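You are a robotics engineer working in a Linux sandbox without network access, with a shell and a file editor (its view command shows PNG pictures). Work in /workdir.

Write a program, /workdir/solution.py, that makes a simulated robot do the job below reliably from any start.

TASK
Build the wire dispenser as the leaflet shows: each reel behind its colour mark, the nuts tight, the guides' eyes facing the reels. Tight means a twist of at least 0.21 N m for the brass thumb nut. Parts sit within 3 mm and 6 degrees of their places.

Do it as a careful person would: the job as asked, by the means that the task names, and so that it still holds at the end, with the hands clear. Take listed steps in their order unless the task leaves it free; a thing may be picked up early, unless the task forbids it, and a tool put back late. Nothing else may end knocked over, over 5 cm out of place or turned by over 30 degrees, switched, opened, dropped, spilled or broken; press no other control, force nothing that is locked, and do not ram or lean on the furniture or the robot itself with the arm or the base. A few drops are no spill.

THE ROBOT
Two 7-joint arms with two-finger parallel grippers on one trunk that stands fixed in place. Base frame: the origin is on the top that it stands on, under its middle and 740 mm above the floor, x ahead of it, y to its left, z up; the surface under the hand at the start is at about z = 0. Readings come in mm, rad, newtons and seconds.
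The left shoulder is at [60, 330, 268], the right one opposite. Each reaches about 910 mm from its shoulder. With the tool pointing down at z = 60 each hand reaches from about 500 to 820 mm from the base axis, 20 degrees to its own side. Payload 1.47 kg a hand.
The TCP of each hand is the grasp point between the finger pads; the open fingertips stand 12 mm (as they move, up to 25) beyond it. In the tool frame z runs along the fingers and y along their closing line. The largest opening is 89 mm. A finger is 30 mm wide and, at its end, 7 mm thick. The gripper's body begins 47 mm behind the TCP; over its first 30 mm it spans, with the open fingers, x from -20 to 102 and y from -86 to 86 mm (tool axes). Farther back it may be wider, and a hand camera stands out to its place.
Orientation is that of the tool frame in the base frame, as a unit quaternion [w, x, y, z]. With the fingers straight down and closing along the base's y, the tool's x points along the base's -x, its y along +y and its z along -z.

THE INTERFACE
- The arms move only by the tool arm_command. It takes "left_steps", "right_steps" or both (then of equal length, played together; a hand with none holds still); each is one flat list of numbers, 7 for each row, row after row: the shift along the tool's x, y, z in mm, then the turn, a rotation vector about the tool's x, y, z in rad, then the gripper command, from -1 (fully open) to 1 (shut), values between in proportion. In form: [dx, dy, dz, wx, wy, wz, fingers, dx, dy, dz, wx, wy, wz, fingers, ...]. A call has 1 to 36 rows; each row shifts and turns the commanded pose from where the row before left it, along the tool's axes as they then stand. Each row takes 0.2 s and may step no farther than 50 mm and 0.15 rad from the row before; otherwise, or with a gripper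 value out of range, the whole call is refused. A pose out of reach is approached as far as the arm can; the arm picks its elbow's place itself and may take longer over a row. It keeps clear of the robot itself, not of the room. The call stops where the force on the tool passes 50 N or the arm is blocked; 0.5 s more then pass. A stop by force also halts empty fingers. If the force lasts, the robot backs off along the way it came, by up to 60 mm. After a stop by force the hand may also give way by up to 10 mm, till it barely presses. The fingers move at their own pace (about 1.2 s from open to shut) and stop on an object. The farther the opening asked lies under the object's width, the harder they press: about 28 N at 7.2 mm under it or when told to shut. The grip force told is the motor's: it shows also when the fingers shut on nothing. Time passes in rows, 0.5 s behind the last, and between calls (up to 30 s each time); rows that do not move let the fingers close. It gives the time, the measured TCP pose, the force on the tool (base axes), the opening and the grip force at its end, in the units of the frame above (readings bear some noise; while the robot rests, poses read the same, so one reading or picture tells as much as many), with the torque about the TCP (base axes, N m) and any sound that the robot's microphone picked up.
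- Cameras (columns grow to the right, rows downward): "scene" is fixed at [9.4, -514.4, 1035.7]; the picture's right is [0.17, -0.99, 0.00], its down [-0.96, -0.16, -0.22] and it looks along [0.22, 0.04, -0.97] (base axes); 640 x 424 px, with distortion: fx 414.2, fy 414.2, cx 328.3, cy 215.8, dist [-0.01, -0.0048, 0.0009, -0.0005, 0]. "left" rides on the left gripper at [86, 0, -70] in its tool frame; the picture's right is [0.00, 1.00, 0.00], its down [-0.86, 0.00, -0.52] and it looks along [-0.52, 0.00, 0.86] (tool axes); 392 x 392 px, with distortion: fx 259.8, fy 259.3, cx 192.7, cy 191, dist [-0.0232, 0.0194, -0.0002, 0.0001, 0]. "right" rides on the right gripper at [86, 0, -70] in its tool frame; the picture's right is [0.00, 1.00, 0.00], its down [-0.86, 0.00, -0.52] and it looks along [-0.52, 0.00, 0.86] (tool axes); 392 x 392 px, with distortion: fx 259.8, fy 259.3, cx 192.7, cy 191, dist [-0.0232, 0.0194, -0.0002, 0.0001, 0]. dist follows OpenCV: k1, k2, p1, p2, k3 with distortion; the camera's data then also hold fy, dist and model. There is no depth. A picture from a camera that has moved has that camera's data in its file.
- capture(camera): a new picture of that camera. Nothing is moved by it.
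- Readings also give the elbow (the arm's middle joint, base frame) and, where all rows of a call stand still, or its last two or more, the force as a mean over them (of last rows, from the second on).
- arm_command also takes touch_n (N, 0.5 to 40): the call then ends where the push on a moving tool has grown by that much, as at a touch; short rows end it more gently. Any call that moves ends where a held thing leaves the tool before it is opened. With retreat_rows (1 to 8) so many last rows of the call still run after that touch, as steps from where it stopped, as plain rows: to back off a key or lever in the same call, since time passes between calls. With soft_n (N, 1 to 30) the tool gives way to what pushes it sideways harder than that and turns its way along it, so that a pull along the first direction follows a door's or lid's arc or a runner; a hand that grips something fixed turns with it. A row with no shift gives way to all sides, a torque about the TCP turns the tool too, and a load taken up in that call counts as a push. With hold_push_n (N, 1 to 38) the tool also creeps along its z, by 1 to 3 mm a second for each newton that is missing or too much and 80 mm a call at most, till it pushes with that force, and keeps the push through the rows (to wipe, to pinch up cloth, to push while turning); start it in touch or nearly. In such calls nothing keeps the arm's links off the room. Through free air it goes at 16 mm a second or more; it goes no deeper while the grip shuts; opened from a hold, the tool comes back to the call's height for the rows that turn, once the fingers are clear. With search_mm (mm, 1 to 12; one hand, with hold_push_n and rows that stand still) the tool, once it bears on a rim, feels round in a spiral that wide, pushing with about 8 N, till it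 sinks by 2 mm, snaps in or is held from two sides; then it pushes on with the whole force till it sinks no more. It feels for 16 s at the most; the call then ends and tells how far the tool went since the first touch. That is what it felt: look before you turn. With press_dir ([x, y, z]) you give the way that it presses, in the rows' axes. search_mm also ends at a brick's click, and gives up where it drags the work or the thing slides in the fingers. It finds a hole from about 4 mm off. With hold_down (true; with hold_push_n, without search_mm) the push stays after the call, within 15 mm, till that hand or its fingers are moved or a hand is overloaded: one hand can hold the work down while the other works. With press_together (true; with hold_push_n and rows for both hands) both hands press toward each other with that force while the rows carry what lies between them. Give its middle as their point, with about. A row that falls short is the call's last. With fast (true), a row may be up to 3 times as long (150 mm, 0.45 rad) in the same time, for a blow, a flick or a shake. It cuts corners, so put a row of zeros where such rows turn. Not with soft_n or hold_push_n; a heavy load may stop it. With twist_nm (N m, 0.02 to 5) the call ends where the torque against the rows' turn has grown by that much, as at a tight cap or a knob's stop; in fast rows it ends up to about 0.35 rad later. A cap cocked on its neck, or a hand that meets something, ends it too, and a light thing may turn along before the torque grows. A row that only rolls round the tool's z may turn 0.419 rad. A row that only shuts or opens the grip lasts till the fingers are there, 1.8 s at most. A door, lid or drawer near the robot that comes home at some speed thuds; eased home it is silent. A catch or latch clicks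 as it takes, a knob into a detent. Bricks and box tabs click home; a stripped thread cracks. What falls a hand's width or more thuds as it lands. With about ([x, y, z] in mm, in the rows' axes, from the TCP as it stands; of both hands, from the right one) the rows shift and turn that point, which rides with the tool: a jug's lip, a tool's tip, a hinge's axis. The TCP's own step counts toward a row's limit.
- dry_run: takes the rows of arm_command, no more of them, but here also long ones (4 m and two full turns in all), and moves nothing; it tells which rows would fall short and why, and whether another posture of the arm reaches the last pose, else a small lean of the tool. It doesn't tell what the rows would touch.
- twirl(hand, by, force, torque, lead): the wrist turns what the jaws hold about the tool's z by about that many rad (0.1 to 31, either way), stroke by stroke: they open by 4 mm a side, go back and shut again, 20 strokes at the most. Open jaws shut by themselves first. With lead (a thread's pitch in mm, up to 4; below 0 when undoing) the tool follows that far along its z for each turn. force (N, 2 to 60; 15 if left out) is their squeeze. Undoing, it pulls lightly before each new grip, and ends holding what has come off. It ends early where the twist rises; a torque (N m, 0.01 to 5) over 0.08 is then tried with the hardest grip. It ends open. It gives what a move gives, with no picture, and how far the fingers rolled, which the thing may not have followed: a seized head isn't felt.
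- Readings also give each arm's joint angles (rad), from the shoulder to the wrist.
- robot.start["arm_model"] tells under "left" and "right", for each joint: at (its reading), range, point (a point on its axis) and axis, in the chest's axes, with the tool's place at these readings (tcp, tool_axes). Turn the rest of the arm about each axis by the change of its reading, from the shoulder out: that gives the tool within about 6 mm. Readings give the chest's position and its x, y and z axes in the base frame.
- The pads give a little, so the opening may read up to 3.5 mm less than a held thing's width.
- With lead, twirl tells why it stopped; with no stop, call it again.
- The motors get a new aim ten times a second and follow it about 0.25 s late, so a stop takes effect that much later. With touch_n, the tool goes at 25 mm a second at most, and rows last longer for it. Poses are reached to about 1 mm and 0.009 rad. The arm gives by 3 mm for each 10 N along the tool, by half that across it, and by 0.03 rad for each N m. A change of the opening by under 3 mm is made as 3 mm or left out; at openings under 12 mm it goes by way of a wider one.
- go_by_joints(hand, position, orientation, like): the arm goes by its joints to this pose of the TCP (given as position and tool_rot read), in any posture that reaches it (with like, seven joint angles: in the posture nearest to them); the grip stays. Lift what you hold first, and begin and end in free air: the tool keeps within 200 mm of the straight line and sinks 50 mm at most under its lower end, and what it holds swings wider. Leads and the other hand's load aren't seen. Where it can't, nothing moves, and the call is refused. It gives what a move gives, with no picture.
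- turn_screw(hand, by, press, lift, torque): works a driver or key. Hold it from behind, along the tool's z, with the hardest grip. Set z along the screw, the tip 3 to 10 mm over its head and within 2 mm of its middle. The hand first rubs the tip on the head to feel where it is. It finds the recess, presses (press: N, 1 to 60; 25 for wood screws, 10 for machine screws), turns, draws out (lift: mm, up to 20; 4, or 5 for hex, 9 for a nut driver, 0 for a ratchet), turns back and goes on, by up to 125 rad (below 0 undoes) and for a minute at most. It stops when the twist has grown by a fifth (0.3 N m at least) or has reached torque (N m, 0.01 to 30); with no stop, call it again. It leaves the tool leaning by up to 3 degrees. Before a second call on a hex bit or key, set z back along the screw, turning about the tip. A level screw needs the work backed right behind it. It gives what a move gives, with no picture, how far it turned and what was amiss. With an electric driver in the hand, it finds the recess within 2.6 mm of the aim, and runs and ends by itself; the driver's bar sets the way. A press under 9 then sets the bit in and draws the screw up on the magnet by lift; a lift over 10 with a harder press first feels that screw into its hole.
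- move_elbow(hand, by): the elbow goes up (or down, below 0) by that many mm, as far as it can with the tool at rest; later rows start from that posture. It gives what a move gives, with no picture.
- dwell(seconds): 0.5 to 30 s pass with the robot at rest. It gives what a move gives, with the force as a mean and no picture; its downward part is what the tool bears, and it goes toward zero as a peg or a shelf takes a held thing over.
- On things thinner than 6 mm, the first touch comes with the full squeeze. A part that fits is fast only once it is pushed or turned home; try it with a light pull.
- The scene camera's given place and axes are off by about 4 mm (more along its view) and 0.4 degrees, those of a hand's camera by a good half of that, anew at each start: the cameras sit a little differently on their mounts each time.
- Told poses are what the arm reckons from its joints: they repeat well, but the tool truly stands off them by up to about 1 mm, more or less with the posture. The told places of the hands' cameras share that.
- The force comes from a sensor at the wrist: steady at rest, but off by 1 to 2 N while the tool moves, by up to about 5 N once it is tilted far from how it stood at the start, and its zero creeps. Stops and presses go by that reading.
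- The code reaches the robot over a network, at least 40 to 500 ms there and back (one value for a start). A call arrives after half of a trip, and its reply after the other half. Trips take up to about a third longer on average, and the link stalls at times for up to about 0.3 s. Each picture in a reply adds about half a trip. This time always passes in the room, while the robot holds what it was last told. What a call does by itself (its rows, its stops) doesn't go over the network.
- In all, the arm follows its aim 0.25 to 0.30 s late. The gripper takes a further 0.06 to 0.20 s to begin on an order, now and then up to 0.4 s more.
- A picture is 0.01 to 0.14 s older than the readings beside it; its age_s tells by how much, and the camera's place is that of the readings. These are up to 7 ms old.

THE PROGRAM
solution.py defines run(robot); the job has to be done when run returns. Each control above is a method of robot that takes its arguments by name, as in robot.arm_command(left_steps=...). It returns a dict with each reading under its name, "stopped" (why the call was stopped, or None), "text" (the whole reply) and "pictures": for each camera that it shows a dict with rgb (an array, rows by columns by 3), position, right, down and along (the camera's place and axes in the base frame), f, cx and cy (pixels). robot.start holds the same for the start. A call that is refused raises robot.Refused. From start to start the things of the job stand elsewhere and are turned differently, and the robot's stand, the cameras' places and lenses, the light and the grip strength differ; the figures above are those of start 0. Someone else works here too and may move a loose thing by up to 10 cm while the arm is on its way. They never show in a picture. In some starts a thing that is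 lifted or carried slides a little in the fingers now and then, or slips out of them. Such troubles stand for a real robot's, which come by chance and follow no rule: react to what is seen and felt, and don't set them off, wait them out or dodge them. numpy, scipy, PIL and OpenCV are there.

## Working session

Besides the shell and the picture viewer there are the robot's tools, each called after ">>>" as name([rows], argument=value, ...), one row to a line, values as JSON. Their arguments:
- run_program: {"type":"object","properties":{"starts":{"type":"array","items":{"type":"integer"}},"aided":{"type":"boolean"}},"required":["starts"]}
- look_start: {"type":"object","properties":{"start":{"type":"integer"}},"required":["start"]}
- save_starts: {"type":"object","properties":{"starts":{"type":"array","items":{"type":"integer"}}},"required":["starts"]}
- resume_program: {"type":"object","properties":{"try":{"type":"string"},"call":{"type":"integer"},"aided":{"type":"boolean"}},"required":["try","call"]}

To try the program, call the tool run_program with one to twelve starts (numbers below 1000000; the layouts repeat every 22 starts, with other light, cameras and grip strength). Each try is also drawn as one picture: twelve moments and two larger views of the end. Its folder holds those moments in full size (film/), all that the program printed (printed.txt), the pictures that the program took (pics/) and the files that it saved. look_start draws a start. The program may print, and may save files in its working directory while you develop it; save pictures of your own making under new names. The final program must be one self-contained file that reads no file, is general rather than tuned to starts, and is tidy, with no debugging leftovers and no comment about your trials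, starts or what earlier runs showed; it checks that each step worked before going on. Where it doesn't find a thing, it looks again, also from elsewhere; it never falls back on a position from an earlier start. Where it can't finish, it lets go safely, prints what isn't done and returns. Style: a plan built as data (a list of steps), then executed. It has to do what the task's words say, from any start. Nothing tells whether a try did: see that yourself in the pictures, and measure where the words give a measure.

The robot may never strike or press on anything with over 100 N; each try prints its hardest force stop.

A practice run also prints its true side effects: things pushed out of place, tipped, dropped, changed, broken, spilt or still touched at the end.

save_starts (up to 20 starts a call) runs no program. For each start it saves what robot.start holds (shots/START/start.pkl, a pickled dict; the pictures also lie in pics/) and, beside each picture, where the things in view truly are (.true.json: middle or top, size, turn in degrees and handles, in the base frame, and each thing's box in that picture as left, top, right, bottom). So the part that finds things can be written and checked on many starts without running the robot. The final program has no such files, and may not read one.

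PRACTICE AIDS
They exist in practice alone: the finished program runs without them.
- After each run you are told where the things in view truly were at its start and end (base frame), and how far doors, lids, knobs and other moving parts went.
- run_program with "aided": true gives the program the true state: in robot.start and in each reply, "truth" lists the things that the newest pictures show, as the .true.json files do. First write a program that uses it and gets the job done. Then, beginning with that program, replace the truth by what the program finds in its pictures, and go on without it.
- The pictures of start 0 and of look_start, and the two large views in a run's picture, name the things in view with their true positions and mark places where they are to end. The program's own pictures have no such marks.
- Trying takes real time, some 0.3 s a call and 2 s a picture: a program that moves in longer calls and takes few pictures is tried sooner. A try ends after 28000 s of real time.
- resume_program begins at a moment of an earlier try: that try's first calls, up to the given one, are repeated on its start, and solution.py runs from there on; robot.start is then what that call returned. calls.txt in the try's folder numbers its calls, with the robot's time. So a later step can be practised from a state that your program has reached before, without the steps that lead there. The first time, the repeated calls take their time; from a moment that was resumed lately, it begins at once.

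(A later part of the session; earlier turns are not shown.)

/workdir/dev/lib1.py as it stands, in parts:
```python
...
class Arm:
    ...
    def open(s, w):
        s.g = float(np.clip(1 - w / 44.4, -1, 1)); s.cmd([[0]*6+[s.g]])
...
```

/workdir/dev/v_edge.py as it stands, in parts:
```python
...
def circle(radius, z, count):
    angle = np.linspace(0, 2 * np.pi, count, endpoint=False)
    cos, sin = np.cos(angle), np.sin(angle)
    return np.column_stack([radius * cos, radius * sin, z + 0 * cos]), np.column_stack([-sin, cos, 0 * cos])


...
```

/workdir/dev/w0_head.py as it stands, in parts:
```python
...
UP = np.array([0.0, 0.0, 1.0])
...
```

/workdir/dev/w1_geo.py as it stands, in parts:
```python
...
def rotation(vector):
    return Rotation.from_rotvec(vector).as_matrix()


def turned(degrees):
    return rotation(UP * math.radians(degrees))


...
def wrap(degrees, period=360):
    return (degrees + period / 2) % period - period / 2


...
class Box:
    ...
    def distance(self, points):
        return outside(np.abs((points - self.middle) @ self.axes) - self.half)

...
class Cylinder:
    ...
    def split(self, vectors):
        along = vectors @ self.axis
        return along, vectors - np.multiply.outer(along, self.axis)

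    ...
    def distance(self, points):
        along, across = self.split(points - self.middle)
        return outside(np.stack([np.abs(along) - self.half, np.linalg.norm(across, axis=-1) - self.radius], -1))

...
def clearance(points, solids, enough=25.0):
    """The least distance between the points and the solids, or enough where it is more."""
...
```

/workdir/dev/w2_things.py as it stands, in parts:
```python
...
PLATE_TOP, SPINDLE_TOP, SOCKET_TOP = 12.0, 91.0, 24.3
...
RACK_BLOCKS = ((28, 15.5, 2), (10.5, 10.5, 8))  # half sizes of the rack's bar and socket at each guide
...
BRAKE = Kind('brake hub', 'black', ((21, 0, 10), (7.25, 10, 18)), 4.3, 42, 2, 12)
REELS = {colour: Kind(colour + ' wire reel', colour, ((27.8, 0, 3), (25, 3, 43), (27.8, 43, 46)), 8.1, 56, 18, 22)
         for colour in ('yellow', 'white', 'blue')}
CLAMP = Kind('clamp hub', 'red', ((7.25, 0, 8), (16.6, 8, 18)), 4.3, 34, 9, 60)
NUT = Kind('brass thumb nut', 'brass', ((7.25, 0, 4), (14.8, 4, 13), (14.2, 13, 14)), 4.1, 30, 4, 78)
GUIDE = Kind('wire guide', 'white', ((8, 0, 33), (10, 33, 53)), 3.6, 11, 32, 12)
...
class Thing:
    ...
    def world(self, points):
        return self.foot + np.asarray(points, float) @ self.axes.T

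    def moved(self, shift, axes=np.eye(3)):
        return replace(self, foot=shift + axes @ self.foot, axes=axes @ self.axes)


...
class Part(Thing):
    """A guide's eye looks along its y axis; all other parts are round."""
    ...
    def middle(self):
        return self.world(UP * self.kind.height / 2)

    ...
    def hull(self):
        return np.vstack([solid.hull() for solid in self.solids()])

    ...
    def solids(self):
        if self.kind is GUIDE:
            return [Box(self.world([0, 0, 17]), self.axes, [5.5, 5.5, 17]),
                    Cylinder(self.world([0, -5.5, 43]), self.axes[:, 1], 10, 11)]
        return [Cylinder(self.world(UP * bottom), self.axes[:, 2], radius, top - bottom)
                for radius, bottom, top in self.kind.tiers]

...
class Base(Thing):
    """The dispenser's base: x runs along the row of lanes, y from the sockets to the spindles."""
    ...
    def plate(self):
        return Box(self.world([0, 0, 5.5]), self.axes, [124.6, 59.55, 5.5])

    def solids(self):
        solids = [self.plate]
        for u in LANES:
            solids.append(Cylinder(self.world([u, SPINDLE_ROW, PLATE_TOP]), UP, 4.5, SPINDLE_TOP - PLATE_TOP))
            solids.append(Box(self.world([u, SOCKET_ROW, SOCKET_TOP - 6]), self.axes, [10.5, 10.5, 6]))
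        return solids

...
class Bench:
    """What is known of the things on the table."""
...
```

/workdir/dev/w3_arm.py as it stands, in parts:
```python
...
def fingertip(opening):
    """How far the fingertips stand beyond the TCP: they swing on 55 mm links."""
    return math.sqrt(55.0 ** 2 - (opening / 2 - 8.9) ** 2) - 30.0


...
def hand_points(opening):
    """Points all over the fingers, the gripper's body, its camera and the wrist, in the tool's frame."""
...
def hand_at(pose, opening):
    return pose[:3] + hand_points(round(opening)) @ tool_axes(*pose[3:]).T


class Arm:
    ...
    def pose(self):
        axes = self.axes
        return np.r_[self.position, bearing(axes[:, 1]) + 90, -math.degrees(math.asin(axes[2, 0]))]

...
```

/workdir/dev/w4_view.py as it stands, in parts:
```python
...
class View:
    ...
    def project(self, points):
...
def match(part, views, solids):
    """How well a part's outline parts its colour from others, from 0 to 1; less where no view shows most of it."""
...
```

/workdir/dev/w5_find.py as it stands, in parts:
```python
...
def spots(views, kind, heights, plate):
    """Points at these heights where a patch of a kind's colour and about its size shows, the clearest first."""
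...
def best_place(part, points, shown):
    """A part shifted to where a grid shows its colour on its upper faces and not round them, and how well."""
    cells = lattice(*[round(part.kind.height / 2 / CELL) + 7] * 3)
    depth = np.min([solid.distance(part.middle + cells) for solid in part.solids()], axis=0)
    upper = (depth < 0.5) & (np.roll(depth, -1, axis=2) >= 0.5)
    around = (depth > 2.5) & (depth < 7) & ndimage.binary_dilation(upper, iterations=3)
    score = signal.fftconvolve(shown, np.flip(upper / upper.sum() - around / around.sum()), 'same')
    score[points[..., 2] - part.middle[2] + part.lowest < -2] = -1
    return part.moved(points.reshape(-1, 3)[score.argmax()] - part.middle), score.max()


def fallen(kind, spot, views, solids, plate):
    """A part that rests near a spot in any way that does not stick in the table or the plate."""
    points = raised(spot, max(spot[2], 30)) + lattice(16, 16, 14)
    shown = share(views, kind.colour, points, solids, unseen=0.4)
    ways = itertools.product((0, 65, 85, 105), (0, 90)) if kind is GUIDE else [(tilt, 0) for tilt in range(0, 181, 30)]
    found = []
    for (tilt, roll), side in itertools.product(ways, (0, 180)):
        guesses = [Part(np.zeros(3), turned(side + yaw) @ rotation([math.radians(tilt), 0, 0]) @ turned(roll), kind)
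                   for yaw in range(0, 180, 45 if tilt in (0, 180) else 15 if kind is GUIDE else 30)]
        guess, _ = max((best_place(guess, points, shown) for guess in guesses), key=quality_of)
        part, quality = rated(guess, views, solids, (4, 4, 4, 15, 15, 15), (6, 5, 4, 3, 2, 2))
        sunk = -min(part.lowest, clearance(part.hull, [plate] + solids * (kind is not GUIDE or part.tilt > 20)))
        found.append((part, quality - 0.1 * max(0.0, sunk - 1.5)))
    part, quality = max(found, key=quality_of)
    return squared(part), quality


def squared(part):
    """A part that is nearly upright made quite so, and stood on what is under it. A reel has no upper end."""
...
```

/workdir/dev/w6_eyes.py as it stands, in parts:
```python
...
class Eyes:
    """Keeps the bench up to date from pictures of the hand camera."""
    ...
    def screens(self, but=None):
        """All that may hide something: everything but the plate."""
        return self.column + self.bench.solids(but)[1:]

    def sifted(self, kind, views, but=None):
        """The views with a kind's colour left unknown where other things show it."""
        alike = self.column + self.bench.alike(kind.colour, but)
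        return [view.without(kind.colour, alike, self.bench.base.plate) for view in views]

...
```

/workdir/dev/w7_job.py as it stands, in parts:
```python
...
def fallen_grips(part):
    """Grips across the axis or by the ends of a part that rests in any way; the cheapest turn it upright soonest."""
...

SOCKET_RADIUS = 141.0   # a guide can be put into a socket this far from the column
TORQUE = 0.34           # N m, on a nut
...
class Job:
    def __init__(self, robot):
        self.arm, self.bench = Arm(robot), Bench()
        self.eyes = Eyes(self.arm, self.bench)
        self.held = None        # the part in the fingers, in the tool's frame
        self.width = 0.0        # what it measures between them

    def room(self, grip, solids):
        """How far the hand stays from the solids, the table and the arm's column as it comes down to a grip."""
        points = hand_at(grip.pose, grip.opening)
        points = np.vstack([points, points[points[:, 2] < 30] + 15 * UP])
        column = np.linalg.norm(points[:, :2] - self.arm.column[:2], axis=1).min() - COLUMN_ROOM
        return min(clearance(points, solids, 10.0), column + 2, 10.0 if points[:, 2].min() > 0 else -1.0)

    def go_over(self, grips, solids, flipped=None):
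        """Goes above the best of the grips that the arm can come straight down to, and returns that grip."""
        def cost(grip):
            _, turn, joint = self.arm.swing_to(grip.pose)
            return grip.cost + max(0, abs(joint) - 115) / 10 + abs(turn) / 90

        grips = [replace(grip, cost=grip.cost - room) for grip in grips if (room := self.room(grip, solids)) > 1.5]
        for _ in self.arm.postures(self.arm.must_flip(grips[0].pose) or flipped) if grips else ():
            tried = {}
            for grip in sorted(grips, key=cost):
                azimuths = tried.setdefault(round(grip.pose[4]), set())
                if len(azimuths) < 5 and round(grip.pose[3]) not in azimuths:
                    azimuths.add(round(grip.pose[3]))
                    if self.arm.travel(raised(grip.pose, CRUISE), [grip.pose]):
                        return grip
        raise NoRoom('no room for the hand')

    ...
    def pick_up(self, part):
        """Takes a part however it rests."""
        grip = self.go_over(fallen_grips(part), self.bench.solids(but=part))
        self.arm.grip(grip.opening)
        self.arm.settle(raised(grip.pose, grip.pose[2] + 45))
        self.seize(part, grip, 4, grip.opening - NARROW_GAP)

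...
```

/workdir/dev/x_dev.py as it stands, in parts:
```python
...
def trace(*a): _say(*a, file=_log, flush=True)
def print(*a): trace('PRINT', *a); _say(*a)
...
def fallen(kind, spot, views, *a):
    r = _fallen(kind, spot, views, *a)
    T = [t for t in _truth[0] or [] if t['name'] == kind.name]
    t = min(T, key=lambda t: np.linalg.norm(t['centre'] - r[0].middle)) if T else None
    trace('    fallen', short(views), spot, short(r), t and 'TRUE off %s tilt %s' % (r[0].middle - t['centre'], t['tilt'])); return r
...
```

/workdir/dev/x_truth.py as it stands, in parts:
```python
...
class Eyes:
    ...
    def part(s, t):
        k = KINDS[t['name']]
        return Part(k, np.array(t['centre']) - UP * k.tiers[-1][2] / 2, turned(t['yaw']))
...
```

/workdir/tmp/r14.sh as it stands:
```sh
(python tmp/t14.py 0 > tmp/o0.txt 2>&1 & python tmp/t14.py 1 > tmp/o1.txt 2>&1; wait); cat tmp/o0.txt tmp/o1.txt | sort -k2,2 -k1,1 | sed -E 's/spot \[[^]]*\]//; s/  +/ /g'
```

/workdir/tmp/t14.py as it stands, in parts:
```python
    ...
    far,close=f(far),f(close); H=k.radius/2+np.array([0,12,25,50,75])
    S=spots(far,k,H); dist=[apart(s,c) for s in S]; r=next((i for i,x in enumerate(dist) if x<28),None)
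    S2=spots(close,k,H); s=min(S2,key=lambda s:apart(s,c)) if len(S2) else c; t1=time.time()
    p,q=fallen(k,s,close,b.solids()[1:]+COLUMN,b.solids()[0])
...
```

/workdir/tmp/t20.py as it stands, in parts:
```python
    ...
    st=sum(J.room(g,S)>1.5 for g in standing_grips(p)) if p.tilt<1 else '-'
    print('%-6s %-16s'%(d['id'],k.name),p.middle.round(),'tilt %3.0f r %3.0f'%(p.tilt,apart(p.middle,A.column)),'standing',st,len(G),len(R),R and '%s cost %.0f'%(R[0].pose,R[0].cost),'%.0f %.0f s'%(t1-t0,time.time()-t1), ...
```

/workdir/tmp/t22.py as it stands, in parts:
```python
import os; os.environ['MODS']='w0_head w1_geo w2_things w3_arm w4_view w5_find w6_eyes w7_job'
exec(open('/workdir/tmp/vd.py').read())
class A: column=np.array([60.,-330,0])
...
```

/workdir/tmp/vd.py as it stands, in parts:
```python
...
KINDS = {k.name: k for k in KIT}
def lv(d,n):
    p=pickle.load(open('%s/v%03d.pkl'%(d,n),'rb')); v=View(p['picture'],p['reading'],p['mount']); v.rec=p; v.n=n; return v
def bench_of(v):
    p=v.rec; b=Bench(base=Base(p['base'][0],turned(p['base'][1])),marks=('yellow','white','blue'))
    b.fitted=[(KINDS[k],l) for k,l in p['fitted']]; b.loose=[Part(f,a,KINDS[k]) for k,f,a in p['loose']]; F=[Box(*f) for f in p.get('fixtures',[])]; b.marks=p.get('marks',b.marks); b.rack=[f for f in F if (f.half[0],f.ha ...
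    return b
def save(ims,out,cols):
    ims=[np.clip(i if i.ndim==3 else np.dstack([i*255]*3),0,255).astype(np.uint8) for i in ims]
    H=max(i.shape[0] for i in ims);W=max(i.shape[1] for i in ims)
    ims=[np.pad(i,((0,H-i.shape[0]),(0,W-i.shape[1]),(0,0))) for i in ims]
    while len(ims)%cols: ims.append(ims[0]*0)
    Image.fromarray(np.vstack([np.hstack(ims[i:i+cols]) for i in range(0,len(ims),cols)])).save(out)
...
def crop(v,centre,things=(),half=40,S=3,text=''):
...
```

```bash
cd /workdir && cat > tmp/t23.py <<'E'
# how often is there room for a part that rests somewhere on or near the plate
import os; os.environ['MODS']='w0_head w1_geo w2_things w3_arm w4_view w5_find w6_eyes w7_job'
exec(open('/workdir/tmp/vd.py').read())
class A: column=np.array([60.,-330,0])
J=Job.__new__(Job); J.arm=A
def cases(seed,n):
    rng=np.random.default_rng(seed)
    while n:
        k=[BRAKE,CLAMP,NUT,GUIDE][n%4]; b=Bench(base=Base(np.array([245,-450,0.]),turned(-90+rng.uniform(-8,8))),marks=tuple(REELS))
        order=[(BRAKE,l) for l in range(3)]+[(r,l) for l,r in enumerate(REELS.values())]+[(x,l) for x in (CLAMP,NUT,GUIDE) for l in range(3)]
        b.fitted=order[:order.index((k,int(rng.integers(3))))]
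        for y in (-458,-510,-562): b.rack+=[Box([368,y,h[2]],turned(90),h) for h in RACK_BLOCKS]
        if k is GUIDE: ax=turned(rng.uniform(0,360))@[rotation([math.pi/2,0,0]),rotation([math.radians(84),0,0])@turned(90)][rng.integers(2)]
        else: ax=turned(rng.uniform(0,360))@rotation([math.radians(rng.choice([0,180,38 if k is not BRAKE else 150])),0,0])
        p=Part(np.zeros(3),ax,k); uv=rng.uniform([-115,-50],[115,50]); p=p.moved(b.base.world([*uv,0])-p.middle); p=p.moved(UP*(12-p.lowest))
        S=b.solids()
        if clearance(p.hull,S[1:])<0.5 or min(clearance(s.hull(),p.solids()) for s in S[1:])<0.5 or clearance(p.middle[None],S[1:])<5: continue
        n-=1; yield p,b,uv
if __name__=='__main__' and len(sys.argv)>1:
  for p,b,uv in cases(int(sys.argv[1]),60):
    S=b.solids(); G=list(fallen_grips(p)); best=-9
    for g in G:
        best=max(best,J.room(g,S))
        if best>1.5: break
    if best<=1.5:
        r,g=max(((J.room(replace(g,opening=g.opening-3),S),g) for g in G),key=lambda x:x[0]); P=hand_at(g.pose,g.opening-3); s=min(S,key=lambda s:clearance(P,[s])); i=s.distance(P).argmin()
        print('%-16s'%p.kind.name,'tilt %3.0f'%p.tilt,uv.round(),len(b.fitted),'best %.1f narrow %.1f'%(best,r),'lean',g.pose[4],'z %.0f'%s.middle[2],hand_points(round(g.opening-3))[i],flush=True)
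E
(python tmp/t23.py 0 > tmp/o0.txt 2>&1 & python tmp/t23.py 1 > tmp/o1.txt 2>&1; wait); cat tmp/o0.txt tmp/o1.txt | sort; ls runs/022_start51/film | head -20
```

```text
brass thumb nut  tilt   0 [-23. -15.] 11 best 0.7 narrow 0.5 lean 0.0 z 66 [-16.  -36.  -25.8]
brass thumb nut  tilt   0 [-65.  -9.] 9 best 0.6 narrow 1.3 lean -45.0 z 66 [ 10.7  48.  -20.8]
brass thumb nut  tilt  38 [-29. -18.] 11 best 1.3 narrow 1.3 lean -15.0 z 24 [16.  18.5 24.2]
brass thumb nut  tilt  38 [-34. -12.] 9 best 0.1 narrow 0.0 lean 0.0 z 66 [ 16.  -48.  -20.8]
brass thumb nut  tilt  38 [40.  7.] 9 best -4.7 narrow -3.4 lean -15.0 z 45 [16.  31.5 12.3]
brass thumb nut  tilt  38 [43. 15.] 10 best 0.4 narrow 0.1 lean 0.0 z 24 [ 16.  -21.2  12.3]
brass thumb nut  tilt 180 [-111.  -13.] 10 best 1.4 narrow 1.3 lean 0.0 z 18 [-16.   18.   18.2]
brass thumb nut  tilt 180 [-42.   3.] 9 best 0.4 narrow 0.1 lean 0.0 z 24 [ 16.  -25.5  12.2]
brass thumb nut  tilt 180 [-47.  -7.] 9 best 0.8 narrow 1.9 lean -60.0 z 6 [-16.  -25.   24.3]
brass thumb nut  tilt 180 [-66. -18.] 11 best 0.1 narrow -0.5 lean 0.0 z 18 [-16.  -18.   18.2]
brass thumb nut  tilt 180 [38. -4.] 9 best 1.2 narrow 1.9 lean -60.0 z 6 [-16.  -25.   24.3]
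brass thumb nut  tilt 180 [49.  7.] 10 best 0.8 narrow 0.9 lean 0.0 z 23 [-16.  -32.   12.2]
clamp hub        tilt   0 [-41.  -2.] 8 best 0.8 narrow 0.5 lean 0.0 z 24 [-16.   19.5  12. ]
clamp hub        tilt   0 [35. -4.] 8 best 1.3 narrow 2.8 lean -60.0 z 45 [16.  33.5 12. ]
clamp hub        tilt   0 [40.  7.] 7 best 0.8 narrow 0.5 lean 0.0 z 24 [-16.  -19.5  18. ]
clamp hub        tilt  38 [-31.  -5.] 7 best 0.9 narrow 1.2 lean 0.0 z 23 [-16.  -27.5  23.9]
clamp hub        tilt  38 [-72. -26.] 7 best 0.3 narrow 0.9 lean -15.0 z 45 [16.  34.  11.9]
clamp hub        tilt  38 [53. -7.] 8 best 0.4 narrow 0.5 lean 0.0 z 24 [16.  23.8 23.9]
clamp hub        tilt 180 [ 30. -25.] 6 best 1.3 narrow 1.2 lean 0.0 z 24 [-16.   33.5  12. ]
clamp hub        tilt 180 [-110.  -21.] 8 best 1.1 narrow 1.0 lean 0.0 z 18 [-16. -27.  18.]
clamp hub        tilt 180 [-54. -22.] 8 best 0.8 narrow 1.3 lean -55.0 z 18 [-10.7 -27.   24. ]
clamp hub        tilt 180 [-57. -27.] 7 best 1.0 narrow 1.3 lean 0.0 z 66 [ 16.  -49.5 -31. ]
clamp hub        tilt 180 [51.  3.] 8 best 0.8 narrow 0.5 lean 0.0 z 24 [-16.   23.2  12. ]
wire guide       tilt  84 [ 70. -31.] 14 best 0.8 narrow 1.0 lean 0.0 z 18 [ 16.  -22.5  18.7]
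wire guide       tilt  84 [-52. -21.] 12 best 0.6 narrow 0.6 lean 0.0 z 86 [ 28.  -41.2 -52.4]
wire guide       tilt  84 [-55.  15.] 12 best 0.2 narrow -0.6 lean -15.0 z 86 [-28.   29.4 -57.8]
wire guide       tilt  84 [-55. -35.] 14 best 0.8 narrow 2.1 lean -60.0 z 6 [-16. -16.  25.]
wire guide       tilt  84 [-57. -10.] 14 best -1.3 narrow -1.3 lean 0.0 z 45 [ 16.  -45.  -20.3]
wire guide       tilt  84 [36. 19.] 13 best 1.1 narrow 1.1 lean 0.0 z 86 [ 28.    5.9 -47. ]
wire guide       tilt  84 [43. 26.] 13 best -0.4 narrow -0.4 lean 0.0 z 86 [-28.   11.8 -52.4]
wire guide       tilt  90 [ 35. -23.] 12 best 0.0 narrow 0.3 lean -15.0 z 18 [-16.  -16.   12.5]
wire guide       tilt  90 [-48. -10.] 14 best 0.8 narrow 0.6 lean 0.0 z 66 [ 16.   37.  -30.2]
wire guide       tilt  90 [34. 12.] 12 best -0.2 narrow -0.2 lean 0.0 z 86 [ 28.   11.8 -52.4]
wire guide       tilt  90 [42. 44.] 14 best -0.1 narrow -0.1 lean 0.0 z 86 [-28.   11.8 -52.4]
00_0s.png
01_38s.png
02_68s.png
03_102s.png
04_148s.png
05_185s.png
06_257s.png
07_322s.png
08_443s.png
09_608s.png
10_674s.png
11_774s.png
```

```bash
cd /workdir && cat > tmp/t24.py <<'E'
exec(open('/workdir/tmp/vd.py').read())
ims=[]
for n in (1,11):
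    v=lv('runs/022_start46',n); w=v.rec['reading']['right_grip_width']; S=4
    im=cv2.resize(np.clip(v.rgb*2.2,0,255),None,fx=S,fy=S,interpolation=cv2.INTER_CUBIC); tip=fingertip(w)
    for x,c in ((15,(255,0,255)),):
      for back in (0,10,20,30,40,50,60):
        for t in (0,5,10,15,20,25,30):
            q=(v.project(v.tcp+v.tool@[x,w/2+t,tip-back])+0.5)*S-0.5; cv2.circle(im,tuple(map(int,q)),2,c,-1)
    ims.append(im[170*S:,200*S:]); print(w)
save(ims,'tmp/a.png',2)
E
python tmp/t24.py
```

```text
88.8
58.0
```

View /workdir/tmp/a.png

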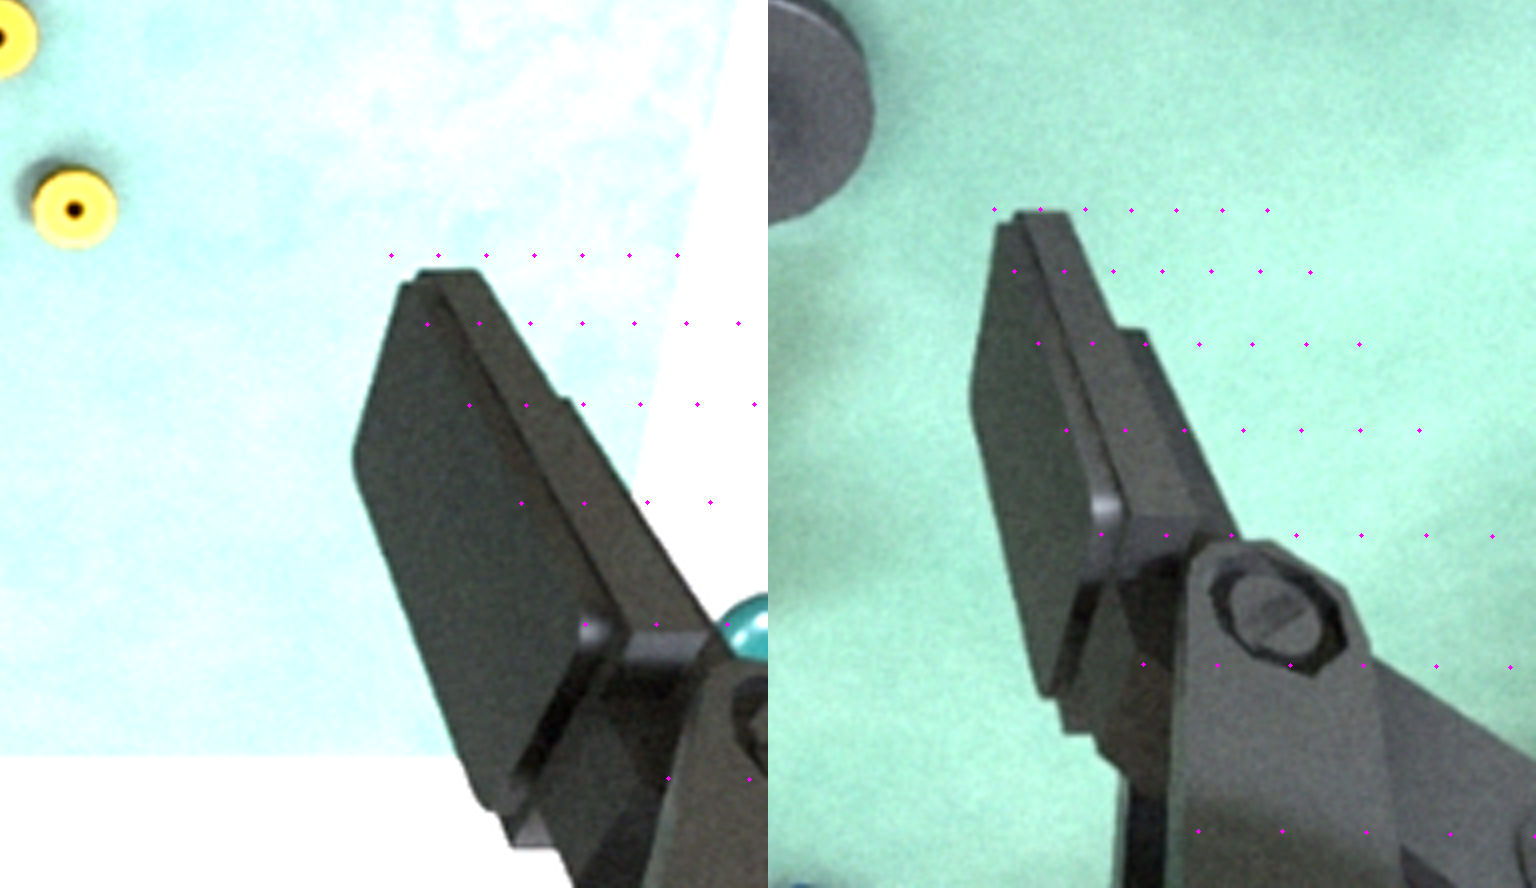

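```bash
cd /workdir && cat > tmp/t25.py <<'E'
# replay of the fallen() calls of runs: t25.py dirs... [only=v24]
import os; os.environ['MODS']='w0_head w1_geo w2_things w3_arm w4_view w5_find w6_eyes'
exec(open('/workdir/tmp/vd.py').read())
class A: column=np.array([60.,-330,0])
only=[a[5:] for a in sys.argv if a.startswith('only=')]; ims=[]
for d in [a for a in sys.argv[1:] if '=' not in a]:
    kind=None
    for line in open(d+'/trace.txt'):
        m=re.match(r'\s+fallen \[(.*?)\] \[(.*?)\] \[<(.*?) \[',line)
        if not m or only and m[1].split()[0] not in only: continue
        k=KINDS[m[3]]; V=[lv(d,int(x[1:])) for x in m[1].split()]; spot=np.array(m[2].split(),float); b=bench_of(V[0]); e=Eyes(A,b)
        S=e.sifted(k,V); p,q=fallen(k,spot,S,e.screens(),b.base.plate)
        T=[t for v in V for t in v.rec['truth'] or [] if t['name']==k.name]; t=min(T,key=lambda t:np.linalg.norm(t['centre']-p.middle)) if T else None
        print(d[-11:],m[1].split()[0],k.name,p.middle,'tilt %.0f q %.2f'%(p.tilt,q),t and 'off %s true tilt %s'%(p.middle-t['centre'],t['tilt']),flush=True)
        if only:
            ims+=[crop(v,p.middle,[p],half=50) for v in V]
            for v,s in zip(V,S):
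                w=copy.copy(v); w.rgb=np.dstack([np.nan_to_num(s.colours[k.colour],nan=0.5)*255]*3); ims.append(crop(w,p.middle,[],half=50))
if ims: save(ims,'tmp/a.png',4)
E
python tmp/t25.py runs/022_start44 only=v24
```

```text
022_start44 v24 brake hub [ 380.2 -304.3   12.9] tilt 11 q 0.60 off [-0.8  0.7  3.9] true tilt 0
```

View /workdir/tmp/a.png

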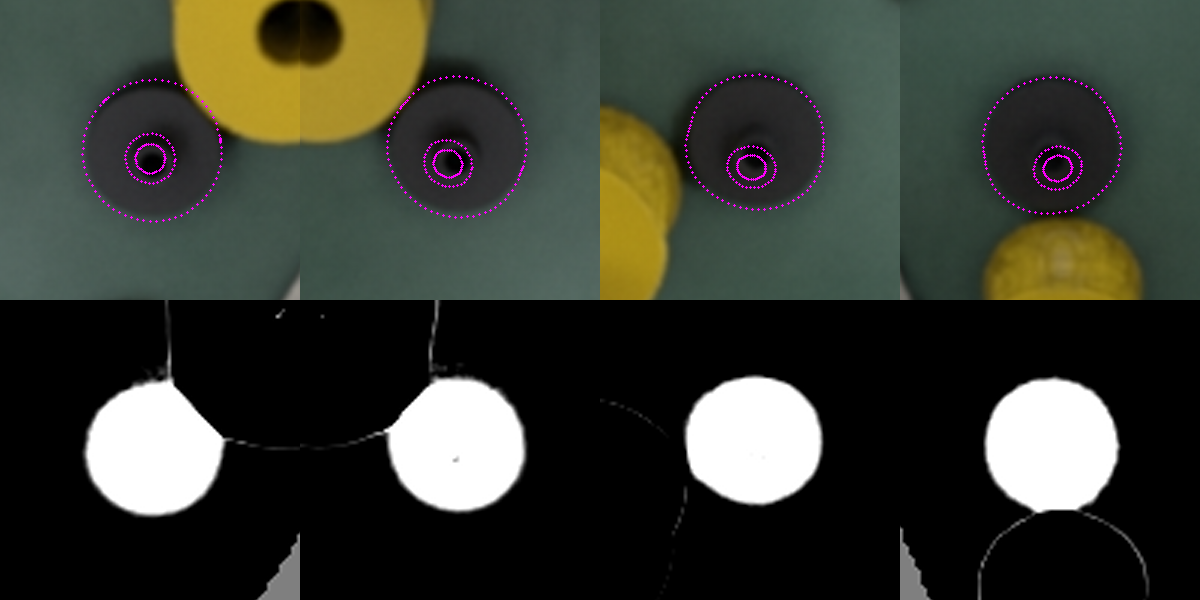

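```bash
cd /workdir && python - <<'E'
s=open('dev/w5_find.py').read()
s=s.replace('''    score[points[..., 2] - part.middle[2] + part.lowest < -2] = -1
''','''    lowest = points[..., 2] - part.middle[2] + part.lowest
    score += 0.15 * (np.minimum(np.abs(lowest), np.abs(lowest - PLATE_TOP)) < 2) - (lowest < -2)
''')
s=s.replace('''    """A part shifted to where a grid shows its colour on its upper faces and not round them, and how well."""''','''    """A part shifted to where a grid shows its colour on its upper faces and not round them, and how well.

    Places where it rests on the table or on the plate count for more.
    """''')
open('dev/w5_find.py','w').write(s)
s=open('tmp/t14.py').read()
s=s.replace("spots(far,k,H)","spots(far,k,H,b.base.plate)").replace("spots(close,k,H)","spots(close,k,H,b.base.plate)")
open('tmp/t14.py','w').write(s)
E
cp tmp/o0.txt /dev/null; bash tmp/r14.sh; python tmp/t25.py runs/022_start4[46] runs/022_start51
```

```text
30.5 blue wire reel far rank 0 of 1; | err [-1.2 -0.6 -0.1] tilt 90 true 90 q 0.95 low -0.0 (1.6 2.6 s)
33.2 blue wire reel far rank 0 of 1; | err [ 0.5 -0.6 -0.2] tilt 90 true 90 q 0.95 low 0.0 (1.7 2.7 s)
36.2 blue wire reel far rank 0 of 1; | err [-0.8 -0.4 0.8] tilt 75 true 105 q 0.93 low 12.0 (1.7 2.9 s)
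38.1 blue wire reel far rank 0 of 1; | err [-0.7 0.1 -0. ] tilt 0 true 180 q 0.99 low 0.0 (1.8 3.0 s)
40.2 blue wire reel far rank 0 of 1; | err [-0.2 1. 0.2] tilt 17 true 162 q 0.92 low -0.0 (1.7 2.8 s)
30.9 brass thumb nut far rank 0 of 2; | err [-0.4 -0.2 1.6] tilt 173 true 180 q 0.76 low 12.0 (1.7 1.7 s)
33.6 brass thumb nut far rank 0 of 1; | err [ 0.1 -0.7 0.1] tilt 179 true 180 q 0.81 low -0.0 (1.6 1.8 s)
36.6 brass thumb nut far rank 0 of 1; | err [-0.5 0.2 0. ] tilt 0 true 0 q 0.92 low 0.0 (1.6 1.9 s)
36.7 brass thumb nut far rank 0 of 1; | err [-0.9 -0.6 0.8] tilt 177 true 180 q 0.81 low 12.0 (1.6 1.8 s)
37.2 brass thumb nut far rank 0 of 1; | err [-0.1 -0.5 0. ] tilt 0 true 0 q 0.91 low 12.0 (1.8 2.1 s)
37.4 brass thumb nut far rank 0 of 1; | err [ 0.1 -0.2 0. ] tilt 0 true 0 q 0.92 low 0.0 (1.7 2.0 s)
38.5 brass thumb nut far rank 0 of 3; | err [-0.8 0.1 0. ] tilt 0 true 0 q 0.93 low 0.0 (1.6 2.0 s)
40.6 brass thumb nut far rank 0 of 1; | err [0.2 1.3 1.1] tilt 143 true 143 q 0.85 low 12.0 (1.7 1.9 s)
40.7 brass thumb nut far rank 0 of 1; | err [-0.4 1.2 0.7] tilt 66 true 66 q 0.87 low 12.0 (1.7 1.9 s)
40.8 brass thumb nut far rank 0 of 1; | err [-0.1 1. 0.8] tilt 90 true 90 q 0.89 low 12.0 (1.7 1.8 s)
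41.0 brass thumb nut far rank 0 of 1; | err [0.2 0.9 0. ] tilt 0 true 0 q 0.94 low 0.0 (1.6 2.2 s)
41.2 brass thumb nut far rank 0 of 1; | err [-0.1 1.1 0.2] tilt 179 true 180 q 0.85 low 0.0 (1.7 2.1 s)
30.6 clamp hub far rank 0 of 1; | err [-0.8 0.1 0.2] tilt 179 true 180 q 0.86 low 12.0 (1.6 1.6 s)
33.3 clamp hub far rank 0 of 1; | err [ 0.8 -1. 0.6] tilt 37 true 36 q 0.99 low 12.0 (1.6 1.7 s)
33.5 clamp hub far rank 0 of 1; | err [ 0.1 -0.3 0.5] tilt 38 true 36 q 0.96 low 0.0 (1.6 1.6 s)
36.3 clamp hub far rank 0 of 1; | err [ 0.3 -0.5 0.2] tilt 179 true 180 q 0.93 low 0.0 (1.6 1.8 s)
37.0 clamp hub far rank 0 of 1; | err [ 0.6 -0.8 0.2] tilt 179 true 180 q 0.92 low -0.0 (1.7 2.0 s)
38.3 clamp hub far rank 0 of 1; | err [-1.2 -0. 0. ] tilt 0 true 0 q 0.95 low 12.0 (1.7 1.8 s)
40.4 clamp hub far rank 0 of 1; | err [-0.4 0.9 0.5] tilt 38 true 36 q 0.98 low 0.0 (1.6 1.9 s)
40.5 clamp hub far rank 0 of 1; | err [ 0.1 0.7 -0.4] tilt 90 true 90 q 0.93 low 0.0 (1.7 1.8 s)
30.4 white wire reel far rank 0 of 12; | err [-0.5 -0.8 0. ] tilt 0 true 180 q 0.91 low 0.0 (1.7 2.6 s)
36.1 white wire reel far rank 0 of 11; | err [-0.3 -0.7 -0. ] tilt 0 true 180 q 0.95 low 0.0 (1.8 2.8 s)
40.1 white wire reel far rank 0 of 12; | err [-0.2 0.7 0. ] tilt 0 true 180 q 0.95 low 0.0 (1.6 2.9 s)
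33.9 wire guide far rank 0 of 12; | err [ 0.6 -0.4 0.5] tilt 65 true 66 q 0.91 low 0.0 (1.6 3.5 s)
36.9 wire guide far rank 0 of 12; | err [-0.1 -0.7 0.5] tilt 84 true 84 q 0.87 low 0.0 (1.7 3.7 s)
37.5 wire guide far rank 0 of 12; | err [ 0.5 -0.6 0.8] tilt 91 true 90 q 0.84 low 0.0 (1.7 3.9 s)
37.6 wire guide far rank 0 of 12; | err [ 0.6 -0.3 0.7] tilt 98 true 98 q 0.89 low 0.0 (1.8 3.9 s)
38.8 wire guide far rank 0 of 12; | err [-0.6 0.6 1. ] tilt 82 true 84 q 0.81 low 0.0 (1.7 3.7 s)
41.3 wire guide far rank 2 of 12; | err [ 0.8 -0.5 0.7] tilt 85 true 84 q 0.84 low 12.0 (1.7 3.9 s)
41.4 wire guide far rank 1 of 12; | err [0.9 1.3 0.6] tilt 90 true 90 q 0.86 low 0.0 (1.7 4.0 s)
41.5 wire guide far rank 0 of 12; | err [0.1 1.3 0.6] tilt 75 true 76 q 0.89 low -0.0 (1.8 3.8 s)
30.3 yellow wire reel far rank 0 of 1; | err [-1.1 -0.6 0. ] tilt 0 true 0 q 0.92 low 0.0 (1.7 2.7 s)
33.0 yellow wire reel far rank 0 of 1; | err [ 0.7 -0.6 0. ] tilt 0 true 180 q 0.95 low 0.0 (1.7 2.9 s)
30.10 brass thumb nut far rank 0 of 1; | err [-2.5 0.8 -0.9] tilt 36 true 154 q 0.81 low 12.0 (1.7 1.7 s)
30.12 wire guide far rank 0 of 12; | err [-1.8 -0.1 0.4] tilt 91 true 89 q 0.58 low 0.0 (1.7 3.4 s)
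30.14 wire guide far rank 0 of 12; | err [-1.2 -0.2 -0.3] tilt 90 true 90 q 0.87 low 0.0 (1.7 3.4 s)
33.11 wire guide far rank 0 of 12; | err [0.1 0. 0.5] tilt 83 true 84 q 0.85 low 0.0 (1.7 3.5 s)
36.10 wire guide far rank 0 of 12; | err [ 0.3 -0. 0.5] tilt 84 true 84 q 0.81 low 12.0 (1.7 3.6 s)
36.11 wire guide far rank 0 of 12; | err [0.1 0.5 0.2] tilt 89 true 90 q 0.86 low 0.0 (1.7 3.5 s)
022_start44 v24 brake hub [ 380.2 -304.3   12.9] tilt 11 q 0.60 off [-0.8  0.7  3.9] true tilt 0
022_start44 v28 brass thumb nut [ 145.5 -703.4    7. ] tilt 0 q 0.90 off [-0.5  0.6 -0. ] true tilt 0
022_start44 v32 brake hub [358.  -78.8   9. ] tilt 0 q 0.83 off [-0.  -0.8  0. ] true tilt 0
022_start44 v82 brass thumb nut [ 145.4 -703.2    7. ] tilt 0 q 0.93 off [-0.6  0.8  0. ] true tilt 0
022_start44 v91 brass thumb nut [ 145.6 -703.1    7. ] tilt 0 q 0.91 off [-0.4  0.9 -0. ] true tilt 0
022_start46 v22 brake hub [ 413.4 -209.1    9. ] tilt 0 q 0.89 off [ 0.4 -1.1  0. ] true tilt 0
022_start46 v83 brass thumb nut [ 341.9 -628.7    7. ] tilt 0 q 0.89 off [0.9 0.3 0. ] true tilt 0
022_start51 v39 white wire reel [ 534.5 -327.4   40.7] tilt 88 q 0.21 off [302.5 114.6 -12.3] true tilt 1
022_start51 v43 white wire reel [ 231.6 -442.3   53. ] tilt 0 q 0.91 off [-0.4 -0.3  0. ] true tilt 1
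022_start51 v92 brass thumb nut [ 214.3 -375.5   19. ] tilt 0 q 0.91 off [-0.7 -0.5  0. ] true tilt 0
```

```bash
cd /workdir && cat > tmp/t26.py <<'E'
import os; os.environ['MODS']='w0_head w1_geo w2_things w3_arm w4_view w5_find w6_eyes'
exec(open('/workdir/tmp/vd.py').read())
class A: column=np.array([60.,-330,0])
d='runs/022_start44'; V=[lv(d,n) for n in (24,25,26,27)]; b=bench_of(V[0]); e=Eyes(A,b); k=BRAKE; S=e.sifted(k,V); sc=e.screens()
_r=rated
def rated(g,*a):
    p,q=_r(g,*a); print('%s %3.0f -> %s %3.0f q %.2f match %.2f'%(g.middle,g.tilt,p.middle,p.tilt,q,match(p,S,sc))); return p,q
fallen(k,np.array([381,-306,10.]),S,sc,b.base.plate)
p,q=rated(Part(np.array([381,-305,0.]),np.eye(3),k),S,sc,(3,3,0,0,0,0),(4,3,2,2))
save([crop(v,p.middle,[p],half=40,S=4) for v in V]+[crop(v,p.middle,[],half=40,S=4)*3 for v in V],'tmp/a.png',4)
E
python tmp/t26.py
```

```text
[ 381. -306.    9.]   0 -> [ 380.2 -304.3   10.1]  11 q 0.73 match 0.99
[ 381. -306.    9.]   0 -> [ 380.2 -304.3   10.1]  11 q 0.73 match 0.99
[ 381. -306.   18.]  30 -> [ 380.  -306.3   10.7]  13 q 0.71 match 0.99
[ 378. -306.   18.]  30 -> [ 379.8 -304.6   10.3]  12 q 0.71 match 0.99
[ 387. -312.   21.]  60 -> [ 382.  -307.5    9.8]  35 q 0.57 match 0.89
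[ 378. -312.   21.]  60 -> [ 377.7 -310.6   17. ]  48 q 0.46 match 0.75
[ 381. -309.   21.]  90 -> [ 380.9 -312.7   17.4]  65 q 0.35 match 0.64
[ 384. -300.   21.]  90 -> [ 379.8 -297.8   15.7]  76 q 0.31 match 0.48
[ 381. -309.   18.] 120 -> [ 381.5 -304.     5.2] 151 q 0.72 match 0.95
[ 381. -306.   18.] 120 -> [ 380.4 -303.4    3.1] 150 q 0.72 match 0.92
[ 384. -306.   12.] 150 -> [ 381.4 -305.2    2.8] 168 q 0.80 match 0.99
[ 381. -303.   12.] 150 -> [ 381.1 -304.8    2.9] 170 q 0.83 match 0.99
[ 381. -306.    9.] 180 -> [ 381.1 -305.3    2.2] 171 q 0.83 match 0.99
[ 381. -306.    9.] 180 -> [ 381.1 -305.3    2.2] 171 q 0.83 match 0.99
[ 381. -305.    9.]   0 -> [ 380.6 -305.2    9. ]   0 q 0.81 match 0.99
```

View /workdir/tmp/a.png

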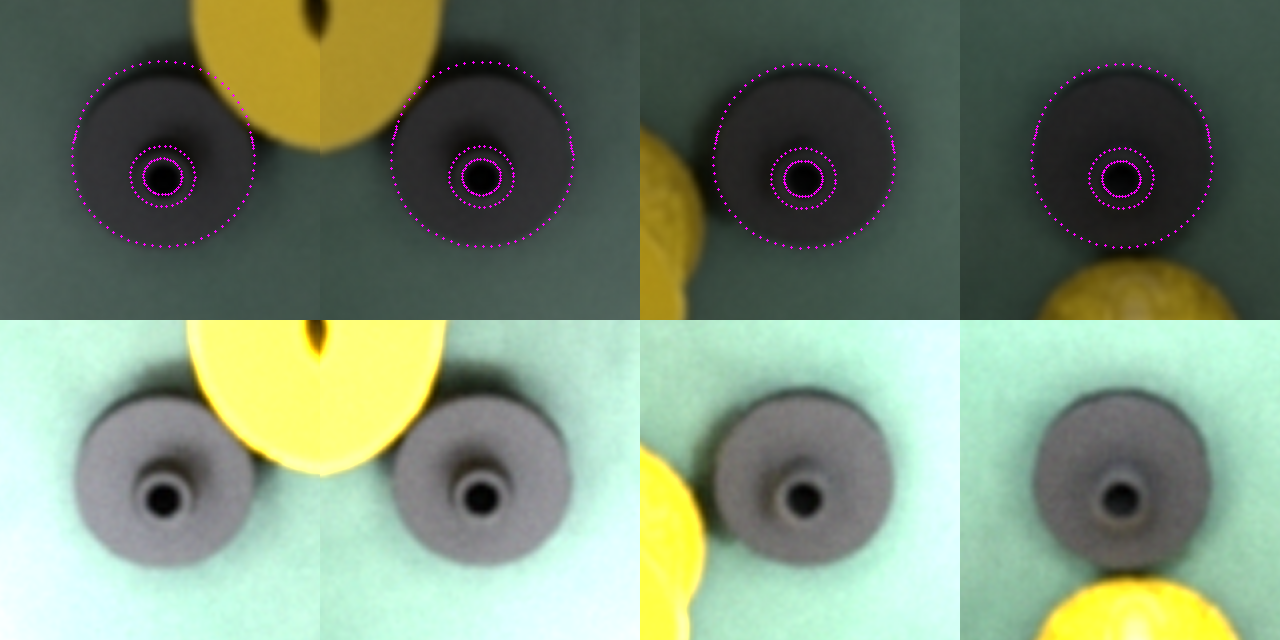

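```bash
cd /workdir && python - <<'E'
s=open('dev/w5_find.py').read()
old='''        part, quality = rated(guess, views, solids, (4, 4, 4, 15, 15, 15), (6, 5, 4, 3, 2, 2))
        sunk = -min(part.lowest, clearance(part.hull, [plate] + solids * (kind is not GUIDE or part.tilt > 20)))
        found.append((part, quality - 0.1 * max(0.0, sunk - 1.5)))
'''
new='''        level = side and tilt in (0, 180)
        spread = (4, 4, 0, 0, 0, 15) if level else (4, 4, 4, 15, 15, 15)
        part, quality = rated(squared(guess) if level else guess, views, solids, spread, (6, 5, 4, 3, 2, 2))
        gap = min(part.lowest, clearance(part.hull, [plate] + solids * (kind is not GUIDE or part.tilt > 20)))
        found.append((part, quality - 0.1 * max(0.0, -gap - 1.5) - 0.02 * np.clip(gap - 2, 0, 5)))
'''
assert old in s
s=s.replace(old,new).replace('''"""A part that rests near a spot in any way that does not stick in the table or the plate."""''','''"""A part that rests near a spot in any way; one that would stick in something, or float, counts for less."""''')
open('dev/w5_find.py','w').write(s)

s=open('dev/w7_job.py').read()
s=s.replace('''    def go_over(self, grips, solids, flipped=None):
        """Goes above the best of the grips that the arm can come straight down to, and returns that grip."""''','''    def go_over(self, grips, solids, flipped=None, least=ROOM):
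        """Goes above the best of the grips that leave the least room and are in reach, and returns that grip."""''')
s=s.replace('''        grips = [replace(grip, cost=grip.cost - room) for grip in grips if (room := self.room(grip, solids)) > 1.5]
''','''        grips = [replace(grip, cost=grip.cost - room + 15 * max(0.0, ROOM - room))
                 for grip in grips if (room := self.room(grip, solids)) > least]
''')
s=s.replace('''        """Takes a part however it rests."""
        grip = self.go_over(fallen_grips(part), self.bench.solids(but=part))
''','''        """Takes a part however it rests, brushing past other things if need be, by a grip not tried before."""
        grips = [replace(grip, cost=grip.cost + 30 * sum(np.abs(wrap(grip.pose - pose)).max() < 14 for pose in self.tried))
                 for grip in fallen_grips(part)]
        grip = self.go_over(grips, self.bench.solids(but=part), least=-0.9)
        self.tried.append(grip.pose)
''')
s=s.replace('''        self.width = 0.0        # what it measures between them
''','''        self.width = 0.0        # what it measures between them
        self.tried = []         # the poses at which fallen parts were gripped
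''')
s=s.replace("SOCKET_RADIUS = 141.0 ","ROOM = 1.5              # between the hand and what it is not to touch\nSOCKET_RADIUS = 141.0 ")
s=s.replace("""        return min(clearance(points, solids, 10.0), column + 2, 10.0 if points[:, 2].min() > 0 else -1.0)""","""        return min(clearance(points, solids, 10.0), 10.0 if column > -0.5 and points[:, 2].min() > 0 else -10.0, column + 2)""")
open('dev/w7_job.py','w').write(s)
E
bash tmp/r14.sh | awk '{print}' | sed -E 's/far rank ([0-9]+) of [0-9]+; \|/r\1/; s/\(.*//' | awk '{printf "%s | ", $0; if (NR%2==0) print ""}'; python tmp/t25.py runs/022_start4[46] runs/022_start51
```

```text
30.5 blue wire reel r0 err [-1.2 -0.6 -0.1] tilt 90 true 90 q 0.95 low -0.0  | 33.2 blue wire reel r0 err [ 0.5 -0.6 -0.2] tilt 90 true 90 q 0.95 low 0.0  | 
36.2 blue wire reel r0 err [-0.8 -0.4 0.8] tilt 75 true 105 q 0.93 low 12.0  | 38.1 blue wire reel r0 err [-0.7 0.1 -0. ] tilt 0 true 180 q 0.99 low 0.0  | 
40.2 blue wire reel r0 err [-0.2 1. 0.2] tilt 17 true 162 q 0.92 low -0.0  | 30.9 brass thumb nut r0 err [-0.4 -0.2 1.6] tilt 173 true 180 q 0.76 low 12.0  | 
33.6 brass thumb nut r0 err [ 0.1 -0.7 0.1] tilt 179 true 180 q 0.81 low 0.0  | 36.6 brass thumb nut r0 err [-0.5 0.2 0. ] tilt 0 true 0 q 0.92 low 0.0  | 
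36.7 brass thumb nut r0 err [-0.9 -0.6 0.8] tilt 177 true 180 q 0.81 low 12.0  | 37.2 brass thumb nut r0 err [-0.1 -0.6 0. ] tilt 0 true 0 q 0.91 low 12.0  | 
37.4 brass thumb nut r0 err [ 0.1 -0.2 0. ] tilt 0 true 0 q 0.92 low 0.0  | 38.5 brass thumb nut r0 err [-0.8 0.1 0. ] tilt 0 true 0 q 0.93 low 0.0  | 
40.6 brass thumb nut r0 err [0.2 1.3 1.1] tilt 143 true 143 q 0.85 low 12.0  | 40.7 brass thumb nut r0 err [-0.4 1.2 0.7] tilt 66 true 66 q 0.87 low 12.0  | 
40.8 brass thumb nut r0 err [-0.1 1. 0.8] tilt 90 true 90 q 0.89 low 12.0  | 41.0 brass thumb nut r0 err [0.2 0.9 0. ] tilt 0 true 0 q 0.94 low 0.0  | 
41.2 brass thumb nut r0 err [-0.1 1.1 0.2] tilt 179 true 180 q 0.85 low 0.0  | 30.6 clamp hub r0 err [-0.8 -0. 0. ] tilt 180 true 180 q 0.91 low 12.0  | 
33.3 clamp hub r0 err [ 0.8 -1. 0.6] tilt 37 true 36 q 0.99 low 12.0  | 33.5 clamp hub r0 err [ 0.1 -0.3 0.5] tilt 38 true 36 q 0.96 low 0.0  | 
36.3 clamp hub r0 err [ 0.3 -0.5 0.2] tilt 179 true 180 q 0.93 low 0.0  | 37.0 clamp hub r0 err [ 0.6 -0.8 0.2] tilt 179 true 180 q 0.92 low -0.0  | 
38.3 clamp hub r0 err [-1.2 -0. 0. ] tilt 0 true 0 q 0.95 low 12.0  | 40.4 clamp hub r0 err [-0.4 0.9 0.5] tilt 38 true 36 q 0.98 low 0.0  | 
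40.5 clamp hub r0 err [ 0.1 0.7 -0.4] tilt 90 true 90 q 0.93 low 0.0  | 30.4 white wire reel r0 err [-0.5 -0.8 0. ] tilt 0 true 180 q 0.91 low 0.0  | 
36.1 white wire reel r0 err [-0.3 -0.7 -0. ] tilt 0 true 180 q 0.95 low 0.0  | 40.1 white wire reel r0 err [-0.3 0.7 -0. ] tilt 0 true 180 q 0.95 low 0.0  | 
33.9 wire guide r0 err [ 0.6 -0.4 0.5] tilt 65 true 66 q 0.91 low 0.0  | 36.9 wire guide r0 err [-0.1 -0.7 0.5] tilt 84 true 84 q 0.87 low 0.0  | 
37.5 wire guide r0 err [ 0.5 -0.6 0.8] tilt 91 true 90 q 0.84 low 0.0  | 37.6 wire guide r0 err [ 0.6 -0.3 0.7] tilt 98 true 98 q 0.89 low 0.0  | 
38.8 wire guide r0 err [-0.6 0.6 1. ] tilt 82 true 84 q 0.81 low 0.0  | 41.3 wire guide r2 err [ 0.8 -0.5 0.7] tilt 85 true 84 q 0.84 low 12.0  | 
41.4 wire guide r1 err [0.9 1.3 0.6] tilt 90 true 90 q 0.86 low 0.0  | 41.5 wire guide r0 err [0.1 1.3 0.6] tilt 75 true 76 q 0.89 low -0.0  | 
30.3 yellow wire reel r0 err [-1.1 -0.6 0. ] tilt 0 true 0 q 0.92 low 0.0  | 33.0 yellow wire reel r0 err [ 0.7 -0.6 0. ] tilt 0 true 180 q 0.95 low 0.0  | 
30.10 brass thumb nut r0 err [-2.5 0.8 -0.9] tilt 36 true 154 q 0.81 low 12.0  | 30.12 wire guide r0 err [-1.8 -0.1 0.4] tilt 91 true 89 q 0.58 low 0.0  | 
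30.14 wire guide r0 err [-1.2 -0.2 -0.3] tilt 90 true 90 q 0.87 low 0.0  | 33.11 wire guide r0 err [0.1 0. 0.5] tilt 83 true 84 q 0.85 low 0.0  | 
36.10 wire guide r0 err [ 0.3 -0. 0.5] tilt 84 true 84 q 0.81 low 12.0  | 36.11 wire guide r0 err [0.1 0.5 0.2] tilt 89 true 90 q 0.86 low 0.0  | 
022_start44 v24 brake hub [ 380.6 -305.2    9. ] tilt 0 q 0.82 off [-0.4 -0.2  0. ] true tilt 0
022_start44 v28 brass thumb nut [ 145.5 -703.4    7. ] tilt 0 q 0.90 off [-0.5  0.6 -0. ] true tilt 0
022_start44 v32 brake hub [358.  -78.8   9. ] tilt 0 q 0.83 off [-0.  -0.8  0. ] true tilt 0
022_start44 v82 brass thumb nut [ 145.4 -703.2    7. ] tilt 0 q 0.93 off [-0.6  0.8  0. ] true tilt 0
022_start44 v91 brass thumb nut [ 145.6 -703.1    7. ] tilt 0 q 0.91 off [-0.4  0.9 -0. ] true tilt 0
022_start46 v22 brake hub [ 413.4 -209.1    9. ] tilt 0 q 0.89 off [ 0.4 -1.1  0. ] true tilt 0
022_start46 v83 brass thumb nut [ 341.9 -628.7    7. ] tilt 0 q 0.89 off [0.9 0.3 0. ] true tilt 0
022_start51 v39 white wire reel [ 534.5 -327.4   40.7] tilt 88 q 0.18 off [302.5 114.6 -12.3] true tilt 1
022_start51 v43 white wire reel [ 231.6 -442.3   53. ] tilt 0 q 0.81 off [-0.4 -0.3  0. ] true tilt 1
022_start51 v92 brass thumb nut [ 214.1 -375.6   19. ] tilt 0 q 0.92 off [-0.9 -0.6  0. ] true tilt 0
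```

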